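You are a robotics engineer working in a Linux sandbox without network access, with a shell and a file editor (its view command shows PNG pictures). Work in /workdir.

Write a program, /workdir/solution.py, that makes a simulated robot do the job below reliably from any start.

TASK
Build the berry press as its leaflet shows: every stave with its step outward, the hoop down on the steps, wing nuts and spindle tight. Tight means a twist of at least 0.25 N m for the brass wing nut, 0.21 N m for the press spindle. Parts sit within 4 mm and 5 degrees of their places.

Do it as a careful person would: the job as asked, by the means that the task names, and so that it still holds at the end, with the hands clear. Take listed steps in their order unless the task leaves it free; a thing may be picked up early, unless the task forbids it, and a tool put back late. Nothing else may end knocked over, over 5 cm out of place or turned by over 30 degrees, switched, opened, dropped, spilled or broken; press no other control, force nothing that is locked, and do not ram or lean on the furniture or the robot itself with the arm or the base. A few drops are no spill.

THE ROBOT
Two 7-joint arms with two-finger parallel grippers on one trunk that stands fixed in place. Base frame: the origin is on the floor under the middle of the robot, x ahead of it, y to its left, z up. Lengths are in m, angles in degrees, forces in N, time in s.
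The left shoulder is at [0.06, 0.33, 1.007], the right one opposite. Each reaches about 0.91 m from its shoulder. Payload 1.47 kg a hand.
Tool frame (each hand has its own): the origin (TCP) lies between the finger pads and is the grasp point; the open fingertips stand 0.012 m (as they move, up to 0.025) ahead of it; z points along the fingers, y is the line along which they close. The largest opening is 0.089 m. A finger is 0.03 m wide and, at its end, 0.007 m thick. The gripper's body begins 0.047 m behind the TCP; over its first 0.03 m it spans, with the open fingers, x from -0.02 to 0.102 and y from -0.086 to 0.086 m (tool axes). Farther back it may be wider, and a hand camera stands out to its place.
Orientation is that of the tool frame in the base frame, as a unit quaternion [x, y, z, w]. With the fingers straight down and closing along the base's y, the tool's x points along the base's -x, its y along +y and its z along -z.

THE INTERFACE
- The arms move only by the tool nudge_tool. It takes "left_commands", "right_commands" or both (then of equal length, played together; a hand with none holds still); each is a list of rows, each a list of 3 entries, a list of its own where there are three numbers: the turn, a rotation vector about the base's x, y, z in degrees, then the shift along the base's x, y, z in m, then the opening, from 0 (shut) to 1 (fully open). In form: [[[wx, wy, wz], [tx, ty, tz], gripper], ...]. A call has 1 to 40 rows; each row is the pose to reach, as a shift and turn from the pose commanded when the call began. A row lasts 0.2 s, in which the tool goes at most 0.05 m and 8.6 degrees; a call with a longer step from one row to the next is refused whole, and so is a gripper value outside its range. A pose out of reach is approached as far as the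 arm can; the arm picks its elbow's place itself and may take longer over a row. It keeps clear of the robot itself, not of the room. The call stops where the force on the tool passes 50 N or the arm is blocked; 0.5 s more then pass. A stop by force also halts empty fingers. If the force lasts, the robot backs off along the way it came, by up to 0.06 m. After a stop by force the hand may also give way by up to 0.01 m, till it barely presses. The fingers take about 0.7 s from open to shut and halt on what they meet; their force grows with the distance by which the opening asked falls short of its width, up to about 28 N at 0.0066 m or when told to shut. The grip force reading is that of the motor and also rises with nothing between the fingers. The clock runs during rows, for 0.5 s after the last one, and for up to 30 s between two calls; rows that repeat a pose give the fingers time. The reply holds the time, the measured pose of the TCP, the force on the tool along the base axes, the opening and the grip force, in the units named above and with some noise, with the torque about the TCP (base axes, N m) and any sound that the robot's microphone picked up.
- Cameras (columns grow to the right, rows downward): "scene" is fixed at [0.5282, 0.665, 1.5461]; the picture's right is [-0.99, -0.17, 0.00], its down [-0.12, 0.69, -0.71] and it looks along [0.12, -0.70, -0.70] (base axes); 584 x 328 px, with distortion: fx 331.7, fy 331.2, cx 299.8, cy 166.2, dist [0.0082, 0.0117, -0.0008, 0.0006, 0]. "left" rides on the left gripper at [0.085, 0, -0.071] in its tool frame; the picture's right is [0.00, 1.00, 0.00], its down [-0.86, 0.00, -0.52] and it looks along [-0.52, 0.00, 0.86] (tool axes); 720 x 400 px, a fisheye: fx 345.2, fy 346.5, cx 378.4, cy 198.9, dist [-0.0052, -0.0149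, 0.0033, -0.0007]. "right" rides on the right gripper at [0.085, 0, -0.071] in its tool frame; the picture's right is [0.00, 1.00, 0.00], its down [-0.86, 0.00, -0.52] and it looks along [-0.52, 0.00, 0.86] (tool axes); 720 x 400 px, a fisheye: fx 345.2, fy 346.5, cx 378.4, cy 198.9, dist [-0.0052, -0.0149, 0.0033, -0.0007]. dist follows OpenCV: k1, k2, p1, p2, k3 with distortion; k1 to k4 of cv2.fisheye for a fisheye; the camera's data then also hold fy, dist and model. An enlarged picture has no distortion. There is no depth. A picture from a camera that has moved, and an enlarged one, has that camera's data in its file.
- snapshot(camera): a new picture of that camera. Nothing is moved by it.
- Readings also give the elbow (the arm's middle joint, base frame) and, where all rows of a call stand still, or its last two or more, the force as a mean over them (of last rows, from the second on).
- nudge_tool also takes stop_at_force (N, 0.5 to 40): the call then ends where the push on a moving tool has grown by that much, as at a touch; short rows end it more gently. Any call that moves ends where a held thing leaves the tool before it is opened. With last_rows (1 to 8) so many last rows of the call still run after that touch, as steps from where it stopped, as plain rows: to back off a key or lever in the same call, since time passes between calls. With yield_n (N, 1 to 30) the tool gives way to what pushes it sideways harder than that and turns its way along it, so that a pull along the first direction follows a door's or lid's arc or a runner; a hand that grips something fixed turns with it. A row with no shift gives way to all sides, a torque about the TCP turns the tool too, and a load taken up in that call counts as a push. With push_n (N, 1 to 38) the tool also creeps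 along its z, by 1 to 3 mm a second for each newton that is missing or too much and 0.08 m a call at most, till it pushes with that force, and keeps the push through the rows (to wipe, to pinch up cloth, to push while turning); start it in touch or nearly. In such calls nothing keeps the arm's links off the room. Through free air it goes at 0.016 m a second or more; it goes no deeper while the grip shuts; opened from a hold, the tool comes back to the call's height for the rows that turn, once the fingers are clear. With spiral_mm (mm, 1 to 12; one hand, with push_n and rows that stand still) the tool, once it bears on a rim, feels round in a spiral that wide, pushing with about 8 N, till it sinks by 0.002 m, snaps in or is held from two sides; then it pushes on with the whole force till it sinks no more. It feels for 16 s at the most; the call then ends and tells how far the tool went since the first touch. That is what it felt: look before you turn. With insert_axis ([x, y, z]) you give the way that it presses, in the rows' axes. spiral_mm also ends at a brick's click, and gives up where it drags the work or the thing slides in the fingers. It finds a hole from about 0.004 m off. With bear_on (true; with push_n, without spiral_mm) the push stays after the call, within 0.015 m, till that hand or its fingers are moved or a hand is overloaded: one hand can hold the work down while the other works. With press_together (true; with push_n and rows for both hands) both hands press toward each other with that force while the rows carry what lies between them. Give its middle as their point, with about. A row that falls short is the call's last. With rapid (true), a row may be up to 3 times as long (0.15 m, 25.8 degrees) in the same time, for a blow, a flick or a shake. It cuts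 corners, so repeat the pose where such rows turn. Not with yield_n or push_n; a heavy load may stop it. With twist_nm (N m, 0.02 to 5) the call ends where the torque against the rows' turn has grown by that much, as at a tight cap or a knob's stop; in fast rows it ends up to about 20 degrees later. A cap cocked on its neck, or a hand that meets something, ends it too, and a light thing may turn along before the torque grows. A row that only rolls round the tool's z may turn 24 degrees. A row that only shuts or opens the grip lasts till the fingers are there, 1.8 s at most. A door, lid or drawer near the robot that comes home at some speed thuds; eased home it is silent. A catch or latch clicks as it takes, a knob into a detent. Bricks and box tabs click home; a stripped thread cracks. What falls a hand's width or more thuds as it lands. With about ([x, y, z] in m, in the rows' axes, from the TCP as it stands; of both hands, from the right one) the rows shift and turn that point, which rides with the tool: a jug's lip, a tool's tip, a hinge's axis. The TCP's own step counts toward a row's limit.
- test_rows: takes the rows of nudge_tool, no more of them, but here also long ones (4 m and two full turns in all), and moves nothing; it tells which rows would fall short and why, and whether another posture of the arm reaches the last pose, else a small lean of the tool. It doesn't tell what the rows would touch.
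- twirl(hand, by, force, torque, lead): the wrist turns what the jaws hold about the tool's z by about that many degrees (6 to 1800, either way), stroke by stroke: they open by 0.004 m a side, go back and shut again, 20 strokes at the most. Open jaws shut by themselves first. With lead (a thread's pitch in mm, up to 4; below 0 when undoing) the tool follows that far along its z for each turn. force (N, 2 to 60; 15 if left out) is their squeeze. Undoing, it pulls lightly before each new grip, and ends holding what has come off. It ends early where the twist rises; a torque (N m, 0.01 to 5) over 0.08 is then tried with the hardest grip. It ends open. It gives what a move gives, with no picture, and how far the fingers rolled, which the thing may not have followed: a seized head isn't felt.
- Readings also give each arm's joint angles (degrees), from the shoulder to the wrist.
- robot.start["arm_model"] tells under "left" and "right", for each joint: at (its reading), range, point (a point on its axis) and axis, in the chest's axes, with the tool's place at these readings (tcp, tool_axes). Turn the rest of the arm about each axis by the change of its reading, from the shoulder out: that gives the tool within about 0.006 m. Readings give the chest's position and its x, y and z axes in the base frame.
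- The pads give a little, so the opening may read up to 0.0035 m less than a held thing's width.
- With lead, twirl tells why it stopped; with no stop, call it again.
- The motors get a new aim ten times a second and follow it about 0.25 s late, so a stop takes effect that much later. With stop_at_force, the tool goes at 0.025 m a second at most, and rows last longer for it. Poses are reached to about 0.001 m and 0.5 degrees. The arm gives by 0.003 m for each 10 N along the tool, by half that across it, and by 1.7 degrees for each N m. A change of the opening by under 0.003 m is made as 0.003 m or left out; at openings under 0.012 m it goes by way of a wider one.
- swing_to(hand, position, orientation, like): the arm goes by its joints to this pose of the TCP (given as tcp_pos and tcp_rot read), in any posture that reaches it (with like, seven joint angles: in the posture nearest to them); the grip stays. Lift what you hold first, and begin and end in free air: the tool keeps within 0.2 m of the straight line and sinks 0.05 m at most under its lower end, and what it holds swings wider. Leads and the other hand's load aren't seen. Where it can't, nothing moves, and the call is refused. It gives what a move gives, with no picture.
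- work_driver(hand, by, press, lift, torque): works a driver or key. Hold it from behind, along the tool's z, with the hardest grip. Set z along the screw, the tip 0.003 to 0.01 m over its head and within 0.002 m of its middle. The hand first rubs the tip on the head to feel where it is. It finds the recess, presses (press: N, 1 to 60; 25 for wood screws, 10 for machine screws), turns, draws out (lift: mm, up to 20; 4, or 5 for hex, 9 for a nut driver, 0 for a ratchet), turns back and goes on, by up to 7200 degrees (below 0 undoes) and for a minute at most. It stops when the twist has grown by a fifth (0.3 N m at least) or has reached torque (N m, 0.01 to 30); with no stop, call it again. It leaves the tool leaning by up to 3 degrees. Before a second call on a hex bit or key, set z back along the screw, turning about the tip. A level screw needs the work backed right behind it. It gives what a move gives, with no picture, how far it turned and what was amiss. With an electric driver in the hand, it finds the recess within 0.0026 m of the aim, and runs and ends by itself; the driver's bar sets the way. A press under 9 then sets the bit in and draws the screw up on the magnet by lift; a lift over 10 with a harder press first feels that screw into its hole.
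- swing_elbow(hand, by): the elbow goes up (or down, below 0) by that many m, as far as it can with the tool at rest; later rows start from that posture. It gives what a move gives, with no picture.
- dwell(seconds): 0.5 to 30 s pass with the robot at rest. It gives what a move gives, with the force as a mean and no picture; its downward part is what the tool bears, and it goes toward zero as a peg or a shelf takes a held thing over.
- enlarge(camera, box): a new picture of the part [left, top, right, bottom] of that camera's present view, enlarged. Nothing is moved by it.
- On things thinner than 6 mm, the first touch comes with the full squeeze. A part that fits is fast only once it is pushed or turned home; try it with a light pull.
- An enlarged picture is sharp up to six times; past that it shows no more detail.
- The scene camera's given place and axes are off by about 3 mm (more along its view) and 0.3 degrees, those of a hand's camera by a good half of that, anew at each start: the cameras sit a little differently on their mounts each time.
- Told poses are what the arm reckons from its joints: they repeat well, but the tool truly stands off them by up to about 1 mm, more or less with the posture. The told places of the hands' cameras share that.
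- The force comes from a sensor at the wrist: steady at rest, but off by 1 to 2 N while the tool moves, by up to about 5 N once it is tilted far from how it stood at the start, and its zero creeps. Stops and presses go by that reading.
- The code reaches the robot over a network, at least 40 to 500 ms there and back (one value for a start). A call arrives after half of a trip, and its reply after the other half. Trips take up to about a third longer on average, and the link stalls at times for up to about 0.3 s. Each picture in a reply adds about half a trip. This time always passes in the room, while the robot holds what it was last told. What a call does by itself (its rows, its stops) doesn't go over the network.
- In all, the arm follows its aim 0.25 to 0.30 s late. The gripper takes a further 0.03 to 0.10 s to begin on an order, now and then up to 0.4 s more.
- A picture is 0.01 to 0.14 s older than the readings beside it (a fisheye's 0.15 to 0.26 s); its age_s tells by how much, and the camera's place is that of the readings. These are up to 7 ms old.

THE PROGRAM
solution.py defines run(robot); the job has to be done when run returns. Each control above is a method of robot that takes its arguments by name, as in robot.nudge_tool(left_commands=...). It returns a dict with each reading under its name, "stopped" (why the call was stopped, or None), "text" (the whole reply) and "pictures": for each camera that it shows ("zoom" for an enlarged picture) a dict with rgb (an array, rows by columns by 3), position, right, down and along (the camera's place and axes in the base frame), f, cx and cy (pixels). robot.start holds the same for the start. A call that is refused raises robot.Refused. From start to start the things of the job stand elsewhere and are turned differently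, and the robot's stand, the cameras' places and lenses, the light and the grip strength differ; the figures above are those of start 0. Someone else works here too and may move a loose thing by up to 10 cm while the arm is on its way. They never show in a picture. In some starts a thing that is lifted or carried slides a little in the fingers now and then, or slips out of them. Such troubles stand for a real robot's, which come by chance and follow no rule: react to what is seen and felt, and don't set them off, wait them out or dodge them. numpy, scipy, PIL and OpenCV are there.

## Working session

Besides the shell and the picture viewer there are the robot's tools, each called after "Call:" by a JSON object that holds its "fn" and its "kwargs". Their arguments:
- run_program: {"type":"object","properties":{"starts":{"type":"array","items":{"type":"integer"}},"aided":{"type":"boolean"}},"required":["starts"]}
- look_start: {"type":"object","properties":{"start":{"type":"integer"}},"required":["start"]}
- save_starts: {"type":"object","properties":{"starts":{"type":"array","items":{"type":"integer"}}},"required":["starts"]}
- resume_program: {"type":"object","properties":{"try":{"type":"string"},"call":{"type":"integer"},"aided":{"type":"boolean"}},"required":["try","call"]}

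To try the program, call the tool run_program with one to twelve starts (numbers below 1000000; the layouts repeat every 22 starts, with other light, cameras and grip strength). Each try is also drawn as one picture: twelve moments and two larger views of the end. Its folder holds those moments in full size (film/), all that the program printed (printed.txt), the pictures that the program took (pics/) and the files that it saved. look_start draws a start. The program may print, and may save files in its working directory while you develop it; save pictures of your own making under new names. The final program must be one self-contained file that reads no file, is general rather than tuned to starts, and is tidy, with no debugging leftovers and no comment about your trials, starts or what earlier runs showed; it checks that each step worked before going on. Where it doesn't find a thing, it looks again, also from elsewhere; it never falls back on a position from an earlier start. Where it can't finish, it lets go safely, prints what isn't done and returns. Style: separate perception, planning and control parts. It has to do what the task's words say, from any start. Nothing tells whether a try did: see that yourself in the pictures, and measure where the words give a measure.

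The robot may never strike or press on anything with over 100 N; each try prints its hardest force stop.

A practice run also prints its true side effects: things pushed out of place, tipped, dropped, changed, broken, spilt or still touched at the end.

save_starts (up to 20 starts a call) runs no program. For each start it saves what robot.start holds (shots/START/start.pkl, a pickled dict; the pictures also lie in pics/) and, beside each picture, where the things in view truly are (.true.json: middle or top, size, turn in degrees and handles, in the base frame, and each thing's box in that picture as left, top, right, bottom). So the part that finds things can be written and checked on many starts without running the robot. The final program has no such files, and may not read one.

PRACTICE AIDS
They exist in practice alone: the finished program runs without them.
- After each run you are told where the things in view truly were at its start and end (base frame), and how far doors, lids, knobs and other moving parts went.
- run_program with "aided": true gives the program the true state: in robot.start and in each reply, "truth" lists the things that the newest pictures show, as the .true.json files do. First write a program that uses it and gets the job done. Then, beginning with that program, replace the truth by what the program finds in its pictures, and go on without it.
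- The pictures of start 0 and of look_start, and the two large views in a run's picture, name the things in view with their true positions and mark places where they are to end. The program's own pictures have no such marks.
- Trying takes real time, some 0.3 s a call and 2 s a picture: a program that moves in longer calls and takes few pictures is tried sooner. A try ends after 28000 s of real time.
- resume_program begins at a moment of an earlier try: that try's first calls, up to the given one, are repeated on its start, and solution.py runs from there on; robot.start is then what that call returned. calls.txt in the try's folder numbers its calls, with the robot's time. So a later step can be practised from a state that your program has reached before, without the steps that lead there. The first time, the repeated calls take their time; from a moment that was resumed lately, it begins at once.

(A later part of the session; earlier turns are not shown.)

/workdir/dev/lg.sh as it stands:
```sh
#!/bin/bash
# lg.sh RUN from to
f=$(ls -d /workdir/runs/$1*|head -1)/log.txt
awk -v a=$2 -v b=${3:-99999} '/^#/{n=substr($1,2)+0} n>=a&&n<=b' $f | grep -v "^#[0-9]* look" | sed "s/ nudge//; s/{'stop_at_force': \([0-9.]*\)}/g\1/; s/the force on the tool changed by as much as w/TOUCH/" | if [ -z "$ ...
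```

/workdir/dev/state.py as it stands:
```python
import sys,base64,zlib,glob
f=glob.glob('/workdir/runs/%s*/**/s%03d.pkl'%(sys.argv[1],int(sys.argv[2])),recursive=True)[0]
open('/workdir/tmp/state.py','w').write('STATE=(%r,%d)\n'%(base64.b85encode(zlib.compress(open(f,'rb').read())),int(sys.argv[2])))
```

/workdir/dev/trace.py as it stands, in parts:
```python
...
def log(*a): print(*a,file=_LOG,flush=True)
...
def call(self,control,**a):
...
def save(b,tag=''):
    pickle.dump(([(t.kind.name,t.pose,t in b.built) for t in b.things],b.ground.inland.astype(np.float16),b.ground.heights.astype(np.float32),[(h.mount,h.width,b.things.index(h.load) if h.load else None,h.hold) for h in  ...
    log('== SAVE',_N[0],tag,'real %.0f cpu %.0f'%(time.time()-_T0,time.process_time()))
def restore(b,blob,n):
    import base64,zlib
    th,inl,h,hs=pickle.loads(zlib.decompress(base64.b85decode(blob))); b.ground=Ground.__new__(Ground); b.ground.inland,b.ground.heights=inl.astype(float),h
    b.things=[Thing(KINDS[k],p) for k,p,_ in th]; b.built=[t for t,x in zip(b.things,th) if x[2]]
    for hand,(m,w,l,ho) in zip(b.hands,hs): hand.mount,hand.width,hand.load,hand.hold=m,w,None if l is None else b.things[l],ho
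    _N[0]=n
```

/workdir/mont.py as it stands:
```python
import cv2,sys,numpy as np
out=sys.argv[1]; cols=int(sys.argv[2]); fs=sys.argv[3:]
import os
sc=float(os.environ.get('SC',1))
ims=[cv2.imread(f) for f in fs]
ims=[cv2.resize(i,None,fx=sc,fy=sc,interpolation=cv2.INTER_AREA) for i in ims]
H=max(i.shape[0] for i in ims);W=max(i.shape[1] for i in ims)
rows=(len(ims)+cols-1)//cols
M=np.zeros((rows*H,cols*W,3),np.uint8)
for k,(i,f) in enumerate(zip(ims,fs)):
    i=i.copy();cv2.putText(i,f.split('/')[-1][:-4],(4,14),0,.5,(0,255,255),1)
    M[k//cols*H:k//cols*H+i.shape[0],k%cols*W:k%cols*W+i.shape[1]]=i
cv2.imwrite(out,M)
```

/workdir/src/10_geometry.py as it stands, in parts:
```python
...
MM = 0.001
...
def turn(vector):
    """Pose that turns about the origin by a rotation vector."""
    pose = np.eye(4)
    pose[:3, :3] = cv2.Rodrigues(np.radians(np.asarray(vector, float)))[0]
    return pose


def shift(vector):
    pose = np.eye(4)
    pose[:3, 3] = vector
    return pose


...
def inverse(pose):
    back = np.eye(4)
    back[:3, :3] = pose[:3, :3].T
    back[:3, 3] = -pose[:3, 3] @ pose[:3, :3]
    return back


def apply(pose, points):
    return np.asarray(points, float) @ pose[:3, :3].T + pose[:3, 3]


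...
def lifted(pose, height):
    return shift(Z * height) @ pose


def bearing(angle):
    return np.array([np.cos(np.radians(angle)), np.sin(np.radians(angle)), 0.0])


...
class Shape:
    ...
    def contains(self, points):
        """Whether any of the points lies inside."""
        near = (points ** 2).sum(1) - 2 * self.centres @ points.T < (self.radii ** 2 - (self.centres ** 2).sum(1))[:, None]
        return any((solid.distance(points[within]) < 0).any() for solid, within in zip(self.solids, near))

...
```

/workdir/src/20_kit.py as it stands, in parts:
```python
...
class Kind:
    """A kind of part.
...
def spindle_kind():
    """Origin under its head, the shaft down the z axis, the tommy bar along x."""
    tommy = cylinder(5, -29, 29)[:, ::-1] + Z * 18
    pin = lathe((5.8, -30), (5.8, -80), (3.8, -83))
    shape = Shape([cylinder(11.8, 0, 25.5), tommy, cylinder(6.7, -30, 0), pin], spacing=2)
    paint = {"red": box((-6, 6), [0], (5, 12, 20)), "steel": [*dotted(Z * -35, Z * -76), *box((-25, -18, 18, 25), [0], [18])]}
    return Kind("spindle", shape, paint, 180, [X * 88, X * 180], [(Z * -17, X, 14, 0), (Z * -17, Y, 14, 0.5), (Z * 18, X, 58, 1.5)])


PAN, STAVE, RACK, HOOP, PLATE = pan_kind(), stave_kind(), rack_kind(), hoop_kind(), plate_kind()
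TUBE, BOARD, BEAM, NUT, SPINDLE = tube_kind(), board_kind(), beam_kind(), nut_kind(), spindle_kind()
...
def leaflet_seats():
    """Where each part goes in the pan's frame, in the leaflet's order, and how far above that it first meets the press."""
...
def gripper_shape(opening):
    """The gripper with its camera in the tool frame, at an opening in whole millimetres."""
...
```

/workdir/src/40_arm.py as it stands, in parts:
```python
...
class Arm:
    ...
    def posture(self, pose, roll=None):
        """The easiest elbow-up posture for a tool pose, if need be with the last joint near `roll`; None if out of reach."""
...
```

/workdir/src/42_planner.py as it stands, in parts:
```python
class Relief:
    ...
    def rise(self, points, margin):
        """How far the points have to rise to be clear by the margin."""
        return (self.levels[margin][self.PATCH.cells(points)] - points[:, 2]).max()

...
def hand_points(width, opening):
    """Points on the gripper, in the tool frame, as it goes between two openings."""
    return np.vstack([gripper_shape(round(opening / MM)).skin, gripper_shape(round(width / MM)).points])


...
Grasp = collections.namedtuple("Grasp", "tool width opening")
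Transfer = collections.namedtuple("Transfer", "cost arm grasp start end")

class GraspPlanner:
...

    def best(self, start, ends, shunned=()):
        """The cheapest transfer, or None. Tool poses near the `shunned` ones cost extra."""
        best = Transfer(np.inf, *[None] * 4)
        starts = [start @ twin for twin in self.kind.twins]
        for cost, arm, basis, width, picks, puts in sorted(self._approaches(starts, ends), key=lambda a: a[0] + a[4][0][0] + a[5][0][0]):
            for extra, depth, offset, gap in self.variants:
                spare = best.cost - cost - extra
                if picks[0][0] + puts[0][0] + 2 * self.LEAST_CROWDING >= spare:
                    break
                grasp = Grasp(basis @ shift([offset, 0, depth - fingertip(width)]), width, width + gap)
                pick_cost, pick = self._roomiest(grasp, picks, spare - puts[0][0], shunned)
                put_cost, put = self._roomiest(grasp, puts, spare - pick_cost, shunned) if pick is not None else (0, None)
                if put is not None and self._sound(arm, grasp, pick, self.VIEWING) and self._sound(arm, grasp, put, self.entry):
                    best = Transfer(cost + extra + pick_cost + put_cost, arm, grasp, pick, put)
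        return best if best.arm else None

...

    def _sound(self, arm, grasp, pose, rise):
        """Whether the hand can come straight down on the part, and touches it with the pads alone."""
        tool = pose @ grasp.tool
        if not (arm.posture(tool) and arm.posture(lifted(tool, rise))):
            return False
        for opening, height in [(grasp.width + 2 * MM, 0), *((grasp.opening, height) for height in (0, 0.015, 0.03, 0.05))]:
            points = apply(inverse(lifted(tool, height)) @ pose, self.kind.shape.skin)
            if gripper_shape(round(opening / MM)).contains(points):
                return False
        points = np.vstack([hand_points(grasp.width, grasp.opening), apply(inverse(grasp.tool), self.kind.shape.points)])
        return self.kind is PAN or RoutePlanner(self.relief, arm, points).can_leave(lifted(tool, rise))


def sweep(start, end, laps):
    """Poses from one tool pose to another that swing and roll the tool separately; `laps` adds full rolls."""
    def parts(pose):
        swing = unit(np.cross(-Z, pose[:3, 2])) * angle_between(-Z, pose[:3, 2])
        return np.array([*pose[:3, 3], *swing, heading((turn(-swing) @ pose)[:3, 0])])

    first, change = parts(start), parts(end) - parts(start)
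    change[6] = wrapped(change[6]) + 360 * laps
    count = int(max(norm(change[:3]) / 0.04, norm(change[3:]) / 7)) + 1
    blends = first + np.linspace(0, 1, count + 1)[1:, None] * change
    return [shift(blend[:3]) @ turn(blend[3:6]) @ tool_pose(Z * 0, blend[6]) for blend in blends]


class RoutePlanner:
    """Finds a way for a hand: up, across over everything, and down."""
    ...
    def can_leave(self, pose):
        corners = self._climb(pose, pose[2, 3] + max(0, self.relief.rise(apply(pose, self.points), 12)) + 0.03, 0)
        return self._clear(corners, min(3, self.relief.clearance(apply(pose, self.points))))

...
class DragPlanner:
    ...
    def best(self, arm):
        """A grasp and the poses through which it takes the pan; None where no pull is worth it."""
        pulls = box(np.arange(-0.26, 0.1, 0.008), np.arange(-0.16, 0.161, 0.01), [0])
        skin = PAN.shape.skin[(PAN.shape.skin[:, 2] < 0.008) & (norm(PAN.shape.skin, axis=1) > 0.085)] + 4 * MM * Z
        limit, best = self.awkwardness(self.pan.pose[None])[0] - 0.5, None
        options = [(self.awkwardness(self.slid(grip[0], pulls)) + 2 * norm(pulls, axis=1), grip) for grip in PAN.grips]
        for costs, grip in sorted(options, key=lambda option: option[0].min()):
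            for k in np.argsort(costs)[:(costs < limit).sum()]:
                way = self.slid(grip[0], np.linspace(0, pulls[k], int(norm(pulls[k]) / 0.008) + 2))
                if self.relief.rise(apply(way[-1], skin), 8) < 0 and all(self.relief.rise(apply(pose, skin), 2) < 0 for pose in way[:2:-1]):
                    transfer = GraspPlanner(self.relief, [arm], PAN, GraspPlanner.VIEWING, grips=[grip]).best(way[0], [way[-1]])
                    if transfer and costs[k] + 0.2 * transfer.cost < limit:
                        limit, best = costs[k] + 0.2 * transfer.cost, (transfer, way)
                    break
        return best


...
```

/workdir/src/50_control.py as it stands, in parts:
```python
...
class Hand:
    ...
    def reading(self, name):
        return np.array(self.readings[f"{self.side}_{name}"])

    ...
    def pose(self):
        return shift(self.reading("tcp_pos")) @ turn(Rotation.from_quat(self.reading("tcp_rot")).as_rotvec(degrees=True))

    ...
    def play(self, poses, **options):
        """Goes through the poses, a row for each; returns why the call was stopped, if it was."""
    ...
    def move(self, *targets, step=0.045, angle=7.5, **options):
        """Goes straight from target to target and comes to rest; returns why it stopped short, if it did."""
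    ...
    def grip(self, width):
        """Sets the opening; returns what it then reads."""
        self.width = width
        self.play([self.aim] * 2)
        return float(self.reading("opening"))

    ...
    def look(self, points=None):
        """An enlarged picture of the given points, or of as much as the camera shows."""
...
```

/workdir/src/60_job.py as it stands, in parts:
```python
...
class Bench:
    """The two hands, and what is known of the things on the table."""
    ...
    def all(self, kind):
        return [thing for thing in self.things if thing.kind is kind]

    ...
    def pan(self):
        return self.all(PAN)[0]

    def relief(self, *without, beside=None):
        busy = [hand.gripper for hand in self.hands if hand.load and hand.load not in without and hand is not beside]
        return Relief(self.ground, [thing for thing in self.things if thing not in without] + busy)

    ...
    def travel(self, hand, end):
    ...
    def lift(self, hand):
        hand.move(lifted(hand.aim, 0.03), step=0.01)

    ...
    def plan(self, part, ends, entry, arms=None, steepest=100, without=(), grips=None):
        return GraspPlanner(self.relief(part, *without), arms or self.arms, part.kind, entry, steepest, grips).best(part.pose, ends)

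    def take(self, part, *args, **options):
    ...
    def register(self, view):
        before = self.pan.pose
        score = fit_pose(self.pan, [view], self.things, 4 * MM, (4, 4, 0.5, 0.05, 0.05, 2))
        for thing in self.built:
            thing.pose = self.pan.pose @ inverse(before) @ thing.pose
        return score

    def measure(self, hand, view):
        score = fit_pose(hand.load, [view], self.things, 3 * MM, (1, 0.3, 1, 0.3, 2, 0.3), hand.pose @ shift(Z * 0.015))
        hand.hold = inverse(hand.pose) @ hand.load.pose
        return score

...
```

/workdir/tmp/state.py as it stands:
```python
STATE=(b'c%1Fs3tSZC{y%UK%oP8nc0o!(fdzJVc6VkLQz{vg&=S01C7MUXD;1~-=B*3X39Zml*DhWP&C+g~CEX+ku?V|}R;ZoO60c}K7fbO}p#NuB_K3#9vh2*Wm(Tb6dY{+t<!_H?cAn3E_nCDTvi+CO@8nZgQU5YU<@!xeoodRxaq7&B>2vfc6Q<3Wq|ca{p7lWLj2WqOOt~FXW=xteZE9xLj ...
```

```bash
cd /workdir && python - <<'E'
import re
p='src/42_planner.py'; s=open(p).read()
s=s.replace('''"cost arm grasp start end")''','''"cost arm grasp start end approach retreat")''')
s=s.replace('''    def best(self, start, ends, shunned=()):
        """The cheapest transfer, or None. Tool poses near the `shunned` ones cost extra."""
        best = Transfer(np.inf, *[None] * 4)
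        starts = [start @ twin for twin in self.kind.twins]
''','''    def best(self, starts, ends, shunned=()):
        """The cheapest transfer, or None. Tool poses near the `shunned` ones cost extra."""
        best = Transfer(np.inf, *[None] * 6)
        starts = [start @ twin for start in starts for twin in self.kind.twins]
''')
s=s.replace('''                if put is not None and self._sound(arm, grasp, pick, self.VIEWING) and self._sound(arm, grasp, put, self.entry):
                    best = Transfer(cost + extra + pick_cost + put_cost, arm, grasp, pick, put)
''','''                approach = None if put is None else self._way_out(arm, grasp, pick, self.VIEWING)
                retreat = None if approach is None else self._way_out(arm, grasp, put, self.entry)
                if retreat is not None:
                    best = Transfer(cost + extra + pick_cost + put_cost, arm, grasp, pick, put, approach, retreat)
''')
a=s.index('    def _sound('); b=s.index('def sweep(')
s=s[:a]+'''    def _way_out(self, arm, grasp, pose, rise):
        """The shift, in the tool frame, by which the open hand gets clear of the part; None if the grasp is not sound."""
        tool = pose @ grasp.tool
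        if not (arm.posture(tool) and arm.posture(lifted(tool, rise))) or self._touches(tool, grasp.width + 2 * MM, pose):
            return None
        own = hand_points(grasp.width, grasp.opening)
        for direction in (tool[2, :3], -Z):
            steps = [tool @ shift(direction * length) for length in np.linspace(0, self.VIEWING, 5)]
            if arm.posture(steps[-1]) and not any(self._touches(step, grasp.opening, pose) or self.relief.rise(apply(step, own), 1) > 0 for step in steps):
                points = np.vstack([own, apply(inverse(grasp.tool), self.kind.shape.points)])
                free = self.kind is PAN or RoutePlanner(self.relief, arm, points).can_leave(lifted(tool, rise))
                return shift(direction * self.VIEWING) if free else None
        return None

    def _touches(self, tool, opening, pose):
        return gripper_shape(round(opening / MM)).contains(apply(inverse(tool) @ pose, self.kind.shape.skin))


'''+s[b:]
s=s.replace("grips=[grip]).best(way[0], [way[-1]])","grips=[grip]).best([way[0]], [way[-1]])")
open(p,'w').write(s)
p='src/20_kit.py'; s=open(p).read()
s=s.replace('''    return Kind("spindle", shape, paint, 180, [X * 88, X * 180], [(Z * -17, X, 14, 0), (Z * -17, Y, 14, 0.5), (Z * 18, X, 58, 1.5)])''',
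'''    grips = [(Z * 16, Y, 23.6, 0), *((Z * -22, bearing(angle), 13.6, 0) for angle in (0, -15, 15)), (Z * -48, X, 11.6, 2)]
    return Kind("spindle", shape, paint, 180, [X * 88, X * 180], grips)''')
open(p,'w').write(s)
p='src/60_job.py'; s=open(p).read()
s=s.replace("grips).best(part.pose, ends)","grips).best([part.pose], ends)")
open(p,'w').write(s)
E
cat > dev/t4.py <<'E'
def screw(b,hand,opening,n):
    sense=-hand.arm.sign
    for k in range(n):
        by=min(360,(170-sense*hand.reading('joint angles')[6])/.95); a=hand.aim
        st=hand.play([a@turn(Z*x) for x in np.linspace(0,by,int(by/23)+2)[1:]],push_n=4,twist_nm=.3)
        if st: break
        z=hand.pose[2,3]; hand.grip(opening); a=hand.aim
        hand.play([a@turn(-Z*x) for x in np.linspace(0,360,17)[1:]]+[lifted(a,z-hand.pose[2,3])])
        hand.grip(0)
    hand.call('dwell',seconds=.5); a=hand.aim
    hand.play([a@turn(Z*x) for x in np.arange(2,30,2)],twist_nm=.3)
    hand.call('dwell',seconds=.5);hand.look()
    hand.grip(opening); hand.move(lifted(hand.aim,.05),step=.02); hand.look()
def run(robot):
    b=Bench(robot); restore(b,*STATE)
    try:
        seats=leaflet_seats()
        for seat,part in zip(seats[17::2],b.all(NUT)[:1]+b.all(SPINDLE)):
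            low=.007 if part.kind is NUT else .045
            ends=[b.pan.pose@lifted(seat.pose,low)@turn(Z*a) for a in range(0,360,20)]; e=seat.entry-low+.025
            hand,transfer=b.take(part,ends,e)
            relative=inverse(b.pan.pose)@transfer.end
            b.lift(hand); b.travel(hand,lifted(transfer.end,e)@inverse(hand.hold))
            view=hand.look(); b.register(view); b.measure(hand,view)
            tool=b.pan.pose@relative@inverse(hand.hold); log('seated tool z',tool[2,3]-low)
            hand.move(lifted(tool,e-.02))
            for _ in range(2):
                if not hand.move(lifted(tool,-.003),step=.002,stop_at_force=5): break
            if hand.pose[2,3]-tool[2,3]>.003: hand.play([hand.aim] * 3, push_n=8, spiral_mm=3, insert_axis=[0, 0, -1])
            hand.load=None; hand.grip(transfer.grasp.opening); hand.move(hand.aim@transfer.retreat,step=.02); hand.look()
            part.pose=lifted(b.pan.pose@relative,0 if part.kind is NUT else -.015)
            hand,_=b.take(part,[part.pose],.03,steepest=2,grips=[(Z*.012,Y,.02,0) if part.kind is NUT else (Z*.016,Y,.0236,0)])
            hand.load=None
            screw(b,hand,.056 if part.kind is NUT else .07,14); part.pose=b.pan.pose@seat.pose; b.built.append(part); save(b,seat.name)
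    except Exception: log(traceback.format_exc())
    print(' '*3000)
E
python dev/state.py 016_start28 126 && ./build.sh dev/trace.py tmp/state.py dev/t4.py
```

```text
1552 solution.py
```

Call:
{"fn": "resume_program", "kwargs": {"try": "016_start28", "call": 126, "aided": true}}

```text
start 28: the program ran to its end; ended at 603 s after 75 calls; force stops 0; side effects: none; picture: runs/017_start28/film.png
truly, at the start (base frame, m): berry press pan middle [0.73, 0.1, 0.825], turned -90.0 degrees; oak stave middle [0.572, 0.427, 0.8], turned -3.0 degrees; oak stave middle [0.569, 0.379, 0.8], turned -3.0 degrees; oak stave middle [0.567, 0.331, 0.8], turned -3.0 degrees; oak stave middle [0.628, 0.424, 0.8], turned -3.0 degrees; oak stave middle [0.625, 0.376, 0.8], turned -3.0 degrees; oak stave middle [0.623, 0.328, 0.8], turned -3.0 degrees; oak stave middle [0.56, -0.079, 0.8], turned 178.0 degrees; oak stave middle [0.559, -0.127, 0.8], turned 178.0 degrees; oak stave middle [0.557, -0.175, 0.8], turned 178.0 degrees; oak stave middle [0.616, -0.081, 0.8], turned 178.0 degrees; oak stave middle [0.615, -0.129, 0.8], turned 178.0 degrees; oak stave middle [0.613, -0.177, 0.8], turned 178.0 degrees; steel hoop middle [0.808, 0.349, 0.748], turned 115.0 degrees; round pressing plate middle [0.761, -0.131, 0.766], turned -129.0 degrees; oak cross beam middle [0.572, 0.089, 0.754], turned -94.0 degrees
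truly, at the end (base frame, m): berry press pan middle [0.594, 0.051, 0.825], turned -52.0 degrees; oak stave middle [0.572, 0.427, 0.8], turned -3.0 degrees; oak stave middle [0.569, 0.379, 0.8], turned -3.0 degrees; oak stave middle [0.567, 0.331, 0.8], turned -3.0 degrees; oak stave middle [0.628, 0.424, 0.8], turned -3.0 degrees; oak stave middle [0.625, 0.376, 0.8], turned -3.0 degrees; oak stave middle [0.623, 0.328, 0.8], turned -3.0 degrees; oak stave middle [0.56, -0.079, 0.8], turned 178.0 degrees; oak stave middle [0.559, -0.127, 0.8], turned 178.0 degrees; oak stave middle [0.557, -0.175, 0.8], turned 178.0 degrees; oak stave middle [0.616, -0.081, 0.8], turned 178.0 degrees; oak stave middle [0.615, -0.129, 0.8], turned 178.0 degrees; oak stave middle [0.613, -0.177, 0.8], turned 178.0 degrees; steel hoop middle [0.808, 0.349, 0.748], turned 115.0 degrees; round pressing plate middle [0.602, 0.055, 0.782], turned -95.0 degrees; oak cross beam middle [0.601, 0.057, 0.884], turned -52.0 degrees
```

```bash
cd /workdir && M=1 W=200 dev/lg.sh 017_start28 134 | sed "s/{'push_n': 4, 'twist_nm': 0.3}/P/"
```

```text
#134 t412 r 21  (533.2 146.1 965.4 y47.9 t0.3) F -1.2 -0.1 -1.0 M 0.02 -0.17 0.01 w20.0 j7 8  
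    register pan (600.9 56.5 740.2 y-52.4 t0.0) moved -1.5 -1.3 -0.5 rot 0.0 0.0 -0.2 score 0.90 TRUTH d -0.6 -0.3 0.7 dyaw -0.4 tilt 0
    measure wing nut (533.3 146.0 936.7 y-132.2 t0.3) moved -0.0 -0.4 0.0 rot 0.0 0.0 -0.0 score 0.96 
seated tool z 0.9198732914400373
#136 t414 r 2  (532.3 145.8 944.6 y47.9 t0.3) F -0.5 0.3 -1.3 M -0.05 -0.07 -0.01 w20.0 j7 9  
#137 t416 r 12 g5 (532.2 145.1 936.2 y47.9 t0.3) F -1.5 -0.9 -1.4 M -0.02 -0.11 0.01 w20.0 j7 9  TOUCH
#138 t418 r 8 g5 (532.3 145.1 933.5 y47.4 t0.2) F -1.3 -0.7 -0.9 M -0.02 -0.10 0.00 w20.0 j7 10  TOUCH
#139 t429 r 3 {'push_n': 8, 'spiral_mm': 3, 'insert_axis': [0, 0, -1]} (532.8 145.5 923.9 y47.4 t0.1) F -0.2 1.6 -1.2 M -0.02 -0.13 0.01 w20.0 j7 10  it sank and bears again, or is held from two 
   TEXT the right tool went since the first touch: [0.0004, 0.0005, -0.0029]
#140 t430 r 2  (532.9 145.4 923.9 y47.3 t0.1) F -1.0 0.2 -0.7 M -0.03 -0.14 -0.01 w33.9 j7 10  
#141 t432 r 4  (532.3 144.5 984.1 y47.3 t0.1) F -0.6 -0.3 -0.5 M 0.05 -0.09 0.01 w33.9 j7 7  
#143 t438 r 22  (480.0 -420.4 1050.9 y0.1 t10.0) F -1.0 -0.3 -0.5 M 0.05 -0.15 0.02 w33.9 j7 -17  
#144 t442 l 13  (532.3 144.8 985.9 y47.6 t0.3) F -0.3 0.1 0.0 M -0.03 -0.05 -0.02 w59.5 j7 71  
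    refit wing nut (532.9 145.4 898.2 y-134.2 t0.0) moved 0.3 0.2 0.0 rot 0.0 -0.0 -1.8 score 1.00 
#146 t444 l 2  (533.1 145.1 986.1 y45.9 t0.2) F -0.2 0.0 0.4 M 0.00 -0.03 -0.02 w33.6 j7 69  
#147 t448 l 3 g7 (533.0 145.0 925.8 y45.9 t0.2) F 0.1 -0.1 0.3 M 0.01 0.01 -0.02 w33.6 j7 70  
#148 t449 l 2  (532.8 145.3 925.9 y45.9 t0.2) F 0.3 -0.3 0.2 M 0.05 0.05 -0.01 w20.0 j7 70  
#149 t453 l 11 P (534.2 145.8 924.9 y153.0 t0.3) F 3.9 0.7 1.9 M -0.01 -0.14 0.03 w20.0 j7 -177  
#150 t455 l 2  (534.2 145.8 924.9 y152.9 t0.5) F -0.2 0.2 -0.1 M -0.04 -0.04 -0.02 w56.0 j7 -176  
#151 t460 l 17  (532.9 145.2 922.8 y153.3 t0.0) F -0.1 -0.3 0.2 M 0.03 -0.02 -0.02 w56.0 j7 176 e -1.3 -0.6 -2.1 J 16 10 6 113 -1 58 176 SHORT 
#152 t461 l 2  (533.2 146.2 922.7 y153.3 t0.1) F 0.8 2.2 0.4 M 0.03 -0.08 0.00 w20.0 j7 176  
#153 t466 l 16 P (533.1 146.2 921.0 y153.2 t0.3) F 1.4 2.6 2.2 M 0.01 -0.10 0.03 w20.0 j7 -176  
#154 t468 l 2  (532.6 145.4 920.0 y153.2 t0.3) F -0.1 -0.3 0.2 M 0.04 -0.01 -0.02 w56.0 j7 -175  
#155 t472 l 17  (532.8 145.4 921.7 y153.3 t0.1) F -0.6 0.0 -0.4 M -0.03 -0.08 -0.01 w56.0 j7 175  
#156 t474 l 2  (532.9 146.1 921.1 y153.2 t0.1) F 0.5 2.1 0.4 M 0.03 -0.09 -0.01 w20.0 j7 175  
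#157 t478 l 16 P (532.7 146.2 919.6 y153.4 t0.2) F 1.0 4.1 3.8 M 0.07 -0.02 0.01 w20.0 j7 -176  
#158 t481 l 2  (532.8 146.2 919.6 y153.3 t0.2) F -0.1 0.3 0.5 M -0.06 -0.02 -0.02 w56.0 j7 -176  
#159 t485 l 17  (532.7 145.1 918.0 y153.3 t0.2) F 0.1 -0.2 0.6 M 0.01 0.02 -0.01 w56.0 j7 175 e 0.0 -1.1 -1.6 J 16 10 6 113 -1 57 175 
#160 t487 l 2  (533.0 146.2 918.0 y153.3 t0.2) F 1.2 2.1 0.2 M 0.05 -0.03 0.01 w20.0 j7 175 e 0.3 0.0 -1.6 J 16 10 6 113 -1 57 175 
#161 t493 l 16 P (531.8 147.0 917.4 y153.4 t0.3) F -4.4 4.9 4.8 M 0.13 -0.16 0.12 w18.4 j7 -176  
#162 t495 l 2  (531.7 146.9 917.4 y153.3 t0.2) F 0.0 0.1 0.2 M -0.02 0.00 -0.02 w56.3 j7 -176  
#163 t499 l 17  (533.0 144.9 916.8 y153.4 t0.2) F -0.3 0.1 0.0 M -0.03 -0.03 -0.02 w56.3 j7 176 e 1.2 -2.1 -0.6 J 12 10 10 113 -2 57 176 
#164 t501 l 2  (533.9 145.5 918.0 y153.3 t0.1) F 0.2 1.2 3.4 M 0.05 -0.02 -0.03 w18.4 j7 176 e 2.1 -1.5 0.6 J 12 10 9 113 -2 57 176 SHORT 
#165 t507 l 16 P (533.6 145.8 917.6 y153.4 t0.1) F 0.2 2.2 3.8 M 0.04 0.00 0.04 w18.4 j7 -177  
#166 t508 l 2  (532.7 145.1 915.7 y153.3 t0.1) F -0.3 -0.3 0.2 M 0.04 -0.04 -0.02 w55.7 j7 -175 e -0.9 -0.7 -1.9 J -26 15 50 113 -14 58 -175 
#167 t513 l 17  (532.7 145.2 917.6 y153.4 t0.0) F 0.1 0.1 0.2 M -0.03 0.02 -0.02 w55.7 j7 176 e -0.9 -0.6 -1.9 J 12 10 10 113 -2 57 176 
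#168 t515 l 2  (533.0 146.1 917.8 y153.4 t0.1) F 0.8 1.8 0.4 M 0.01 -0.03 0.00 w18.4 j7 176 e -0.6 0.3 -1.7 J 12 10 10 113 -2 57 176 
#169 t520 l 16 P (532.9 146.0 917.2 y153.5 t0.2) F -0.8 4.3 4.2 M 0.15 -0.09 0.03 w18.4 j7 -176  
#170 t522 l 2  (532.9 146.1 917.2 y153.4 t0.2) F -0.1 -0.1 0.5 M 0.00 -0.02 -0.02 w55.7 j7 -175  
#171 t526 l 17  (532.8 145.3 915.3 y153.4 t0.2) F -0.1 0.0 0.0 M -0.01 -0.02 -0.01 w55.7 j7 176 e -0.1 -0.7 -1.9 J 12 10 9 113 -2 57 176 
#172 t528 l 2  (533.7 145.7 917.7 y153.4 t0.1) F 2.5 0.3 2.2 M 0.03 0.01 0.00 w18.4 j7 176  
#173 t531 l 16 P (532.3 146.0 917.7 y-0.5 t0.3) F 0.4 0.5 0.8 M 0.00 0.02 -0.25 w19.2 j7 24  the torque grew by the amount asked; the comm
#174 t532 dwell l 0 {'seconds': 0.5} (532.3 146.0 917.7 y-0.5 t0.3) F -0.8 0.2 0.2 M 0.07 0.00 -0.14 w19.2 j7 24  
#175 t535 l 14 {'twist_nm': 0.3} (532.8 146.0 917.6 y-10.7 t0.1) F 0.4 0.0 0.5 M -0.02 0.04 -0.04 w18.9 j7 14  the torque grew by the amount asked; the comm
#176 t536 dwell l 0 {'seconds': 0.5} (532.8 146.0 917.6 y-10.6 t0.1) F 0.0 0.0 0.6 M 0.03 0.05 0.00 w18.9 j7 14  
#178 t538 l 2  (532.8 146.0 917.6 y-10.4 t0.1) F 0.0 0.1 0.5 M -0.02 0.00 -0.02 w55.7 j7 14  
#179 t540 l 4  (532.8 146.0 967.9 y-10.4 t0.2) F -0.1 -0.2 -0.1 M 0.01 -0.01 -0.03 w55.7 j7 13  
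== SAVE 180 wing nut 1 real 568 cpu 6
#181 t548 l 13  (480.2 420.0 1050.1 y0.1 t10.0) F -0.3 -0.1 0.0 M 0.00 -0.05 -0.02 w55.7 j7 -14  
#182 t555 r 29  (747.1 -333.2 831.5 y-133.6 t26.4) F -1.6 -1.1 -0.5 M 0.15 -0.22 0.04 w60.0 j7 114  
    refit spindle (741.0 -341.0 753.0 y-44.4 t87.9) moved 2.1 1.1 0.2 rot -1.4 0.8 -0.1 score 0.86 
#184 t557 r 2  (750.1 -331.5 831.9 y-133.4 t25.1) F -1.9 -0.9 -0.6 M 0.14 -0.27 0.02 w28.0 j7 116  
#185 t560 r 3 g7 (749.8 -331.6 772.8 y-133.4 t25.1) F -1.7 -1.0 -0.4 M 0.14 -0.22 0.04 w28.0 j7 114  
#186 t562 r 2  (749.6 -331.4 773.2 y-133.5 t24.6) F -1.3 0.3 0.5 M 0.11 -0.17 0.01 w13.1 j7 114 e -0.4 -0.7 1.3 J -13 47 13 90 17 27 114 
#187 t564 r 5  (749.4 -331.0 802.2 y-133.5 t24.7) F -1.7 -0.8 -2.4 M 0.14 -0.23 0.03 w13.1 j7 115  
#188 t572 r 34  (584.3 44.7 991.7 y32.8 t67.7) F -2.2 -1.9 -2.5 M 0.08 -0.05 0.17 w13.1 j7 -30  
    register pan (602.2 57.4 739.8 y-52.1 t0.0) moved 1.3 0.9 -0.3 rot 0.0 -0.0 0.3 score 0.92 TRUTH d 0.7 0.5 0.3 dyaw -0.1 tilt 0
    measure spindle (600.9 55.2 1006.3 y-72.3 t0.9) moved -0.3 -0.5 1.0 rot -0.5 0.8 0.0 score 0.92 
seated tool z 0.8819093443544834
#190 t574 r 2  (585.6 46.0 970.0 y33.3 t68.6) F -2.2 -1.5 -2.2 M 0.03 -0.02 0.11 w13.1 j7 -30  
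#191 t580 r 25 g5 (585.8 46.1 924.5 y33.2 t68.7) F -2.1 -1.1 -2.1 M 0.04 -0.02 0.10 w13.1 j7 -30  
#192 t581 r 2  (585.6 46.1 924.0 y33.2 t68.7) F -3.0 -1.3 -2.2 M 0.07 -0.05 0.14 w27.5 j7 -30  
#193 t583 r 4  (539.0 15.3 946.3 y33.2 t68.7) F -2.0 -1.5 -0.2 M 0.08 -0.06 0.13 w27.5 j7 -24  
#195 t590 r 18  (479.4 -420.7 1050.6 y0.4 t10.1) F -1.0 -0.4 -0.8 M 0.07 -0.15 0.03 w27.5 j7 17  
#196 t594 l 16  (602.1 56.8 1018.6 y-72.0 t0.0) F -0.4 0.7 0.7 M -0.11 -0.06 -0.03 w59.5 j7 -40  
    refit spindle (602.0 56.5 926.8 y-71.9 t0.0) moved -0.2 -0.8 -0.0 rot -0.0 -0.0 0.1 score 0.08 
#198 t600 l 17  (531.3 6.6 1051.2 y-0.1 t39.4) F -0.6 0.4 0.4 M -0.05 -0.04 -0.06 w59.5 j7 66  
#200 t603 l 8  (531.6 106.5 1051.1 y-0.1 t39.4) F -0.5 0.4 0.5 M -0.05 -0.02 -0.07 w59.5 j7 53  
Traceback (most recent call last):
  File "solution.py", line 1548, in run
    hand,_=b.take(part,[part.pose],.03,steepest=2,grips=[(Z*.012,Y,.02,0) if part.kind is NUT else (Z*.016,Y,.0236,0)])
           ~~~~~~^^^^^^^^^^^^^^^^^^^^^^^^^^^^^^^^^^^^^^^^^^^^^^^^^^^^^^^^^^^^^^^^^^^^^^^^^^^^^^^^^^^^^^^^^^^^^^^^^^^^^^
  File "solution.py", line 1392, in take
    return self.pick(part, transfer), transfer
           ~~~~~~~~~^^^^^^^^^^^^^^^^
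  File "solution.py", line 1363, in pick
    part.pose = Search(views, part.middle - 0.25, part.middle + 0.25).find(part.kind, others, rests=part.kind.rests[:1])[0].pose
                ~~~~~~~~~~~~~~~~~~~~~~~~~~~~~~~~~~~~~~~~~~~~~~~~~~~~~~~~~~~~~~~~~~~~~~~~~~~~~~~~~~~~~~~~~~~~~~~~~~~~~~~~^^^
IndexError: list index out of range
```

```bash
cd /workdir && ls runs/017_start28/pics | grep png | tail -11 | tr '\n' ' '; F=($(ls runs/017_start28/pics/*zoom.png | tail -10)); SC=0.55 python mont.py tmp/m.png 3 ${F[0]} ${F[2]} ${F[3]} runs/017_start28/o189_measure.jpg ${F[6]} runs/017_start28/o197_refit.jpg
```

```text
167_zoom.png 175_zoom.png 178_zoom.png 214_zoom.png 217_zoom.png 220_zoom.png 227_zoom.png 232_zoom.png 236_zoom.png 238_zoom.png 240_zoom.png 
```

View /workdir/tmp/m.png

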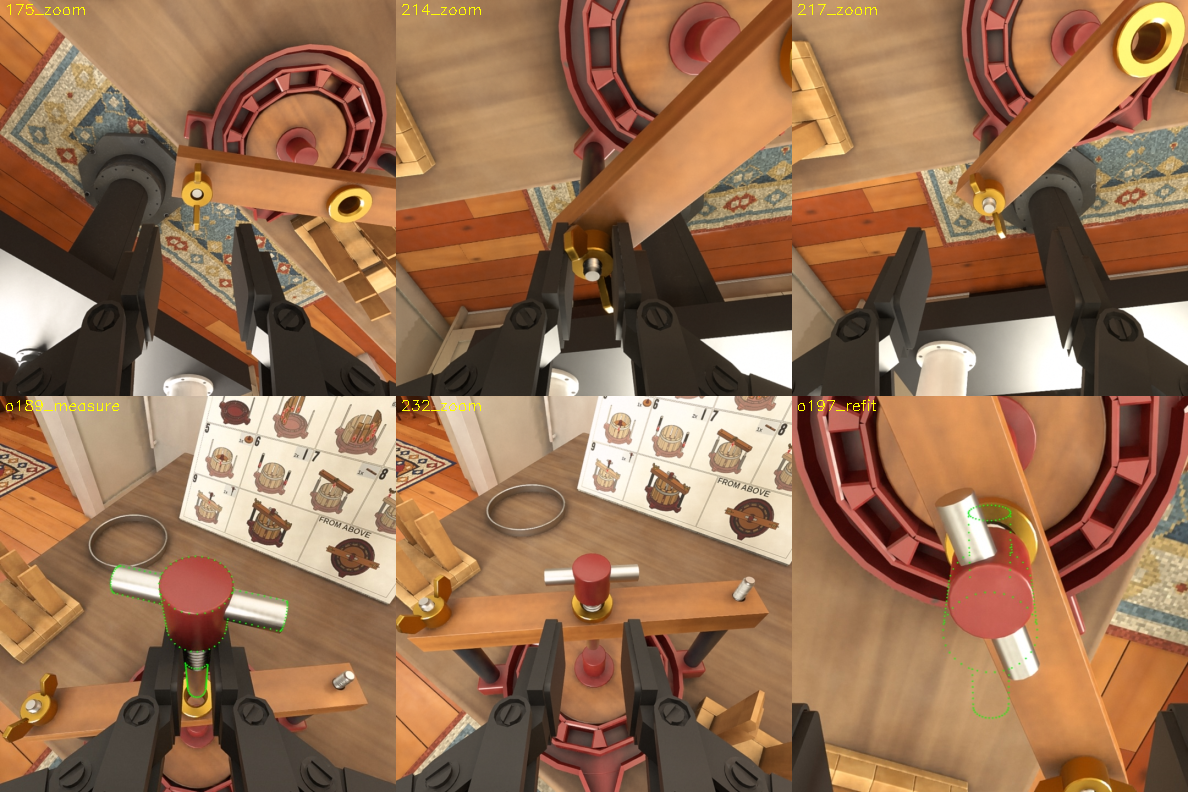

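```bash
cd /workdir && W=150 dev/lg.sh 016_start28 27 73 | grep -v "^#3[3-8]" | cut -c1-140; cat runs/016_start28/printed.txt | head -14; grep -c spiral runs/016_start23/log.txt; grep -E "measure oak|measure stave|register" runs/016_start23/log.txt | sed 's/.*rot//' | paste - - | cut -c1-170
```

```text
#27 t84 l 23  (679.6 309.7 920.1 y-0.3 t0.3) F -0.1 0.0 -1.5 w32.0 j7 2  
#28 t92 r 25  (688.1 145.9 852.7 y45.7 t37.2) F -1.4 -1.2 -0.4 w60.0 j7 -8  
    refit pan (739.7 100.4 739.6 y-90.4 t0.1) moved -0.9 0.3 -2.1 rot 0.1 0.0 -0.4 score 0.81 TRUTH d 0.0 0.5 0.1 dyaw -0.4 tilt 0
#30 t94 r 2  (687.4 146.7 853.2 y45.2 t37.2) F -1.6 -1.0 -0.4 w30.1 j7 -7  
#31 t98 r 3 g7 (687.5 147.3 790.8 y45.2 t37.3) F -1.7 -1.2 -0.1 w30.1 j7 -7  
#32 t100 r 2  (687.0 146.6 792.1 y44.9 t37.4) F -5.2 -3.8 2.0 w22.1 j7 -6  
#39 t117 r 16  (537.6 66.1 801.2 y82.5 t37.6) F 22.1 7.3 13.8 w22.7 j7 -46 e 3.3 1.9 1.9 J -14 48 50 116 -18 8 -46 
#40 t119 r 6 {'yield_n': 2} (538.1 66.6 801.1 y82.5 t36.3) F 2.5 1.0 0.0 w22.7 j7 -46  
#41 t121 r 2  (538.1 66.6 801.1 y82.5 t36.3) F -0.9 -0.2 -0.2 w29.1 j7 -46  
#42 t122 r 4  (534.9 67.1 860.0 y82.5 t36.4) F -1.2 -0.3 -0.2 w29.1 j7 -45 e -3.2 0.5 -1.1 J -19 42 58 115 -15 18 -45 SHORT 
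#43 t128 r 23  (529.3 6.6 1051.3 y0.2 t39.3) F -1.3 -1.9 -0.3 w88.8 j7 67  
    refit pan (609.0 67.0 739.0 y-58.3 t0.0) moved -0.0 -0.0 -0.0 rot 0.0 -0.0 0.0 score 0.90 TRUTH d -0.2 1.0 -0.5 dyaw -0.3 tilt 0
#45 t145 r 18  (557.1 113.0 844.2 y46.8 t7.3) F -0.8 -0.2 -0.2 w60.0 j7 19  
    refit pan (609.2 66.4 740.0 y-58.3 t0.1) moved 0.1 -0.5 1.1 rot -0.1 -0.1 -0.0 score 0.95 TRUTH d -0.0 0.5 0.5 dyaw -0.3 tilt 0
#47 t147 r 2  (557.2 113.2 844.6 y46.8 t7.3) F -0.9 -0.1 -0.2 w30.1 j7 19  
#48 t150 r 3 g7 (557.6 113.0 787.6 y46.8 t7.3) F -0.9 -1.2 2.8 w30.1 j7 20 e 0.4 0.4 1.9 J 7 58 50 81 -50 56 20 
#49 t152 r 2  (557.9 113.3 787.7 y46.4 t7.5) F -1.4 -1.7 3.4 w22.1 j7 21 e 0.7 0.7 2.0 J 7 58 50 81 -50 56 21 
#50 t153 r 3  (555.9 111.2 787.7 y47.8 t8.0) F 4.8 8.4 -1.8 w22.1 j7 20 e 2.1 4.2 1.0 J 6 58 51 83 -50 55 20 
#51 t155 r 4  (549.6 103.5 786.7 y51.3 t8.0) F 6.1 12.3 0.7 w22.4 j7 17 e -0.2 3.2 3.1 J 4 57 52 86 -51 54 17 
#52 t157 r 4  (545.0 96.1 785.8 y52.9 t7.7) F 5.8 14.6 0.4 w22.7 j7 16 e -0.9 2.4 0.7 J 2 57 54 88 -52 54 16 
#53 t159 r 6 {'yield_n': 2} (545.2 96.6 785.5 y53.4 t6.9) F -1.8 1.7 2.1 w22.4 j7 14  
#54 t160 r 2  (547.4 94.3 785.1 y52.7 t7.0) F 1.9 1.2 0.4 w28.8 j7 15 e 2.2 -2.3 -0.4 J 2 58 53 86 -51 55 15 SHORT 
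#55 t162 r 4  (546.0 94.2 844.8 y53.3 t6.6) F -1.0 -0.3 -0.2 w29.1 j7 12  
#56 t167 r 19  (528.3 0.3 1050.8 y0.6 t39.2) F -1.4 -1.7 0.1 w88.8 j7 65  
    refit pan (601.5 57.5 739.1 y-52.1 t0.0) moved -0.0 -0.0 -0.0 rot 0.0 -0.0 0.0 score 0.90 TRUTH d 0.0 0.6 -0.4 dyaw -0.1 tilt 0
#58 t189 r 18  (607.1 127.1 844.3 y-6.5 t7.2) F -1.0 -0.3 -0.2 w60.0 j7 66  
    refit pan (601.0 57.4 739.8 y-51.6 t0.0) moved -0.5 -0.2 0.6 rot -0.0 -0.0 0.5 score 0.83 TRUTH d -0.5 0.4 0.3 dyaw 0.4 tilt 0
#60 t191 r 2  (605.3 127.1 844.2 y-6.0 t7.1) F -0.9 -0.2 -0.4 w30.1 j7 66 e -1.5 0.6 -0.1 J 19 63 48 55 -50 74 66 
#61 t195 r 3 g7 (605.8 126.9 787.7 y-6.0 t7.3) F -1.9 -2.1 3.5 w29.6 j7 67 e -1.0 0.4 2.1 J 19 67 46 58 -51 68 67 
#62 t196 r 2  (606.4 126.4 787.6 y-5.9 t7.2) F -1.3 -2.1 3.2 w22.4 j7 67 e -0.4 -0.1 2.0 J 19 67 46 58 -51 67 67 
#63 t198 r 3  (607.8 126.3 787.4 y-6.9 t6.4) F -7.9 -4.4 3.3 w22.1 j7 67 e -3.8 -0.1 0.4 J 19 67 46 56 -50 68 67 
#64 t200 r 6 {'yield_n': 2} (607.9 126.2 787.4 y-7.0 t6.4) F -2.6 1.9 -0.3 w22.1 j7 67  
#65 t202 r 2  (608.3 124.4 787.5 y-7.0 t6.4) F -1.1 0.1 -0.5 w29.6 j7 67 e 0.4 -1.8 0.1 J 19 67 46 57 -50 68 67 
#66 t204 r 4  (608.4 124.8 847.8 y-7.0 t6.4) F -1.1 -0.5 -0.4 w29.6 j7 65 e 0.5 -1.4 0.4 J 20 62 46 54 -47 73 65 
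#67 t209 r 18  (529.4 0.7 1051.0 y0.0 t39.2) F -1.5 -1.6 0.0 w88.8 j7 66  
    refit pan (601.4 57.5 739.2 y-52.1 t0.0) moved -0.0 -0.0 -0.0 rot 0.0 -0.0 -0.0 score 0.89 TRUTH d -0.1 0.6 -0.3 dyaw -0.1 tilt 0
#69 t216 r 16  (479.9 -421.2 1050.3 y0.2 t10.3) F -0.9 -0.3 -0.2 w88.8 j7 -15  
#70 t221 l 10  (620.2 230.0 789.0 y19.7 t0.3) F 0.3 -0.1 -1.8 w32.0 j7 30  
#71 t224 l 12 g4 (620.6 229.8 769.6 y19.7 t0.3) F -0.1 0.1 0.2 w32.0 j7 30  TOUCH
#72 t225 l 2  (620.6 229.8 769.6 y19.7 t0.3) F 0.1 -0.2 0.2 w45.6 j7 30  
#73 t227 l 4  (620.2 230.3 830.0 y19.7 t0.5) F 0.2 0.2 -0.1 w45.6 j7 30  
== SAVE 73 pan real 301 cpu 80
[[ 5.96444840e-01  8.02648729e-01 -2.92760812e-03  6.04229549e-01]
 [-8.02653184e-01  5.96445629e-01 -6.91627622e-04  5.90080709e-02]
 [ 1.19102503e-03  2.76237171e-03  9.99995475e-01  7.41721450e-01]
 [ 0.00000000e+00  0.00000000e+00  0.00000000e+00  1.00000000e+00]]
[[ 6.14413479e-01  7.88983880e-01 -7.17289030e-04  6.01792229e-01]
 [-7.88984200e-01  6.14413333e-01 -4.34160827e-04  5.27251919e-02]
 [ 9.81660496e-05  8.32683975e-04  9.99999649e-01  7.38970507e-01]
 [ 0.00000000e+00  0.00000000e+00  0.00000000e+00  1.00000000e+00]]
[[ 5.99526807e-01  8.00354638e-01 -2.47855962e-04  6.04268695e-01]
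 [-8.00354632e-01  5.99526643e-01 -5.17045266e-04  5.76946094e-02]
 [-2.65223324e-04  5.08355165e-04  9.99999836e-01  7.39119059e-01]
 [ 0.00000000e+00  0.00000000e+00  0.00000000e+00  1.00000000e+00]]
                                                                                                                                                                                                                                                                                                                                                                                                                                                                                                                                                                                                                                                                                                                                                                                                                                                                                                                                                                                                                                                                                                                                                                                                                                                                                                                                                                                                                                                                                                                                                                                                                                                                                                                                                                                                                                                                                                                                                                                                                                                                                                                                                                                                                                                                                      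                                                                                                                                                                                                                                                                                                                                                                                                                                                                                                                                                                                                                                                                                                                                                                                                                                  
0
 -0.0 0.0 0.0 score 0.94 TRUTH d -0.8 0.4 1.1 dyaw -0.3 tilt 0	 -0.1 -0.2 0.0 score 0.69 TRUTH d -0.8 -0.3 -0.5 dyaw -0.2 tilt 0
 -0.0 0.0 0.0 score 0.96 TRUTH d -0.8 0.3 1.3 dyaw -0.3 tilt 0	 -0.2 -0.2 -0.0 score 0.92 TRUTH d -0.5 0.0 -0.3 dyaw -0.6 tilt 0
 -0.0 -0.0 0.1 score 0.91 TRUTH d -0.7 0.3 0.9 dyaw -0.2 tilt 0	 -0.0 -0.2 0.0 score 0.92 TRUTH d -0.4 0.6 -0.5 dyaw -0.3 tilt 0
 -0.0 0.0 -0.1 score 0.89 TRUTH d -0.5 0.3 1.2 dyaw -0.3 tilt 0	 -0.2 -0.0 -0.0 score 0.93 TRUTH d -0.7 -0.5 0.1 dyaw -0.2 tilt 0
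 -0.0 0.0 0.1 score 0.94 TRUTH d -0.7 0.8 1.0 dyaw -0.2 tilt 0	 -0.4 0.1 -0.0 score 0.89 TRUTH d -0.4 0.7 -0.1 dyaw 0.5 tilt 0
 0.0 -0.0 -0.1 score 0.90 TRUTH d -0.5 0.4 0.9 dyaw -0.3 tilt 0	 0.4 0.1 0.1 score 0.82 TRUTH d -0.5 0.0 0.0 dyaw -0.3 tilt 1
 -0.0 0.0 0.0 score 0.93 TRUTH d -0.8 0.8 0.7 dyaw -0.2 tilt 0	 0.6 0.4 0.0 score 0.91 TRUTH d -0.4 1.2 -0.3 dyaw 0.6 tilt 0
 0.0 0.0 -0.3 score 0.91 TRUTH d -0.4 0.6 0.6 dyaw -0.6 tilt 0	 0.3 0.8 0.0 score 0.79 TRUTH d -0.4 0.8 0.4 dyaw 1.1 tilt 1
 0.0 0.0 0.3 score 0.90 TRUTH d -0.7 0.4 0.4 dyaw -0.2 tilt 0	 0.2 -0.2 0.0 score 0.87 TRUTH d 0.5 0.5 2.9 dyaw 0.5 tilt 1
 -0.0 -0.0 -0.1 score 0.92 TRUTH d -0.1 0.4 0.5 dyaw -0.3 tilt 0	 -0.2 0.4 0.0 score 0.92 TRUTH d -0.1 -0.1 -1.0 dyaw -0.1 tilt 0
 0.0 -0.0 -0.0 score 0.97 TRUTH d -0.2 0.6 0.5 dyaw -0.3 tilt 0	 0.1 0.1 0.0 score 0.87 TRUTH d 0.4 0.6 -0.7 dyaw -0.4 tilt 0
 0.0 -0.0 -0.0 score 0.93 TRUTH d -0.1 0.6 0.3 dyaw -0.3 tilt 0	 0.1 0.1 -0.0 score 0.90 TRUTH d -0.1 0.6 -0.6 dyaw 0.6 tilt 0
 -0.0 0.0 0.1 score 0.88 TRUTH d -0.8 1.0 0.6 dyaw -0.2 tilt 0	
```

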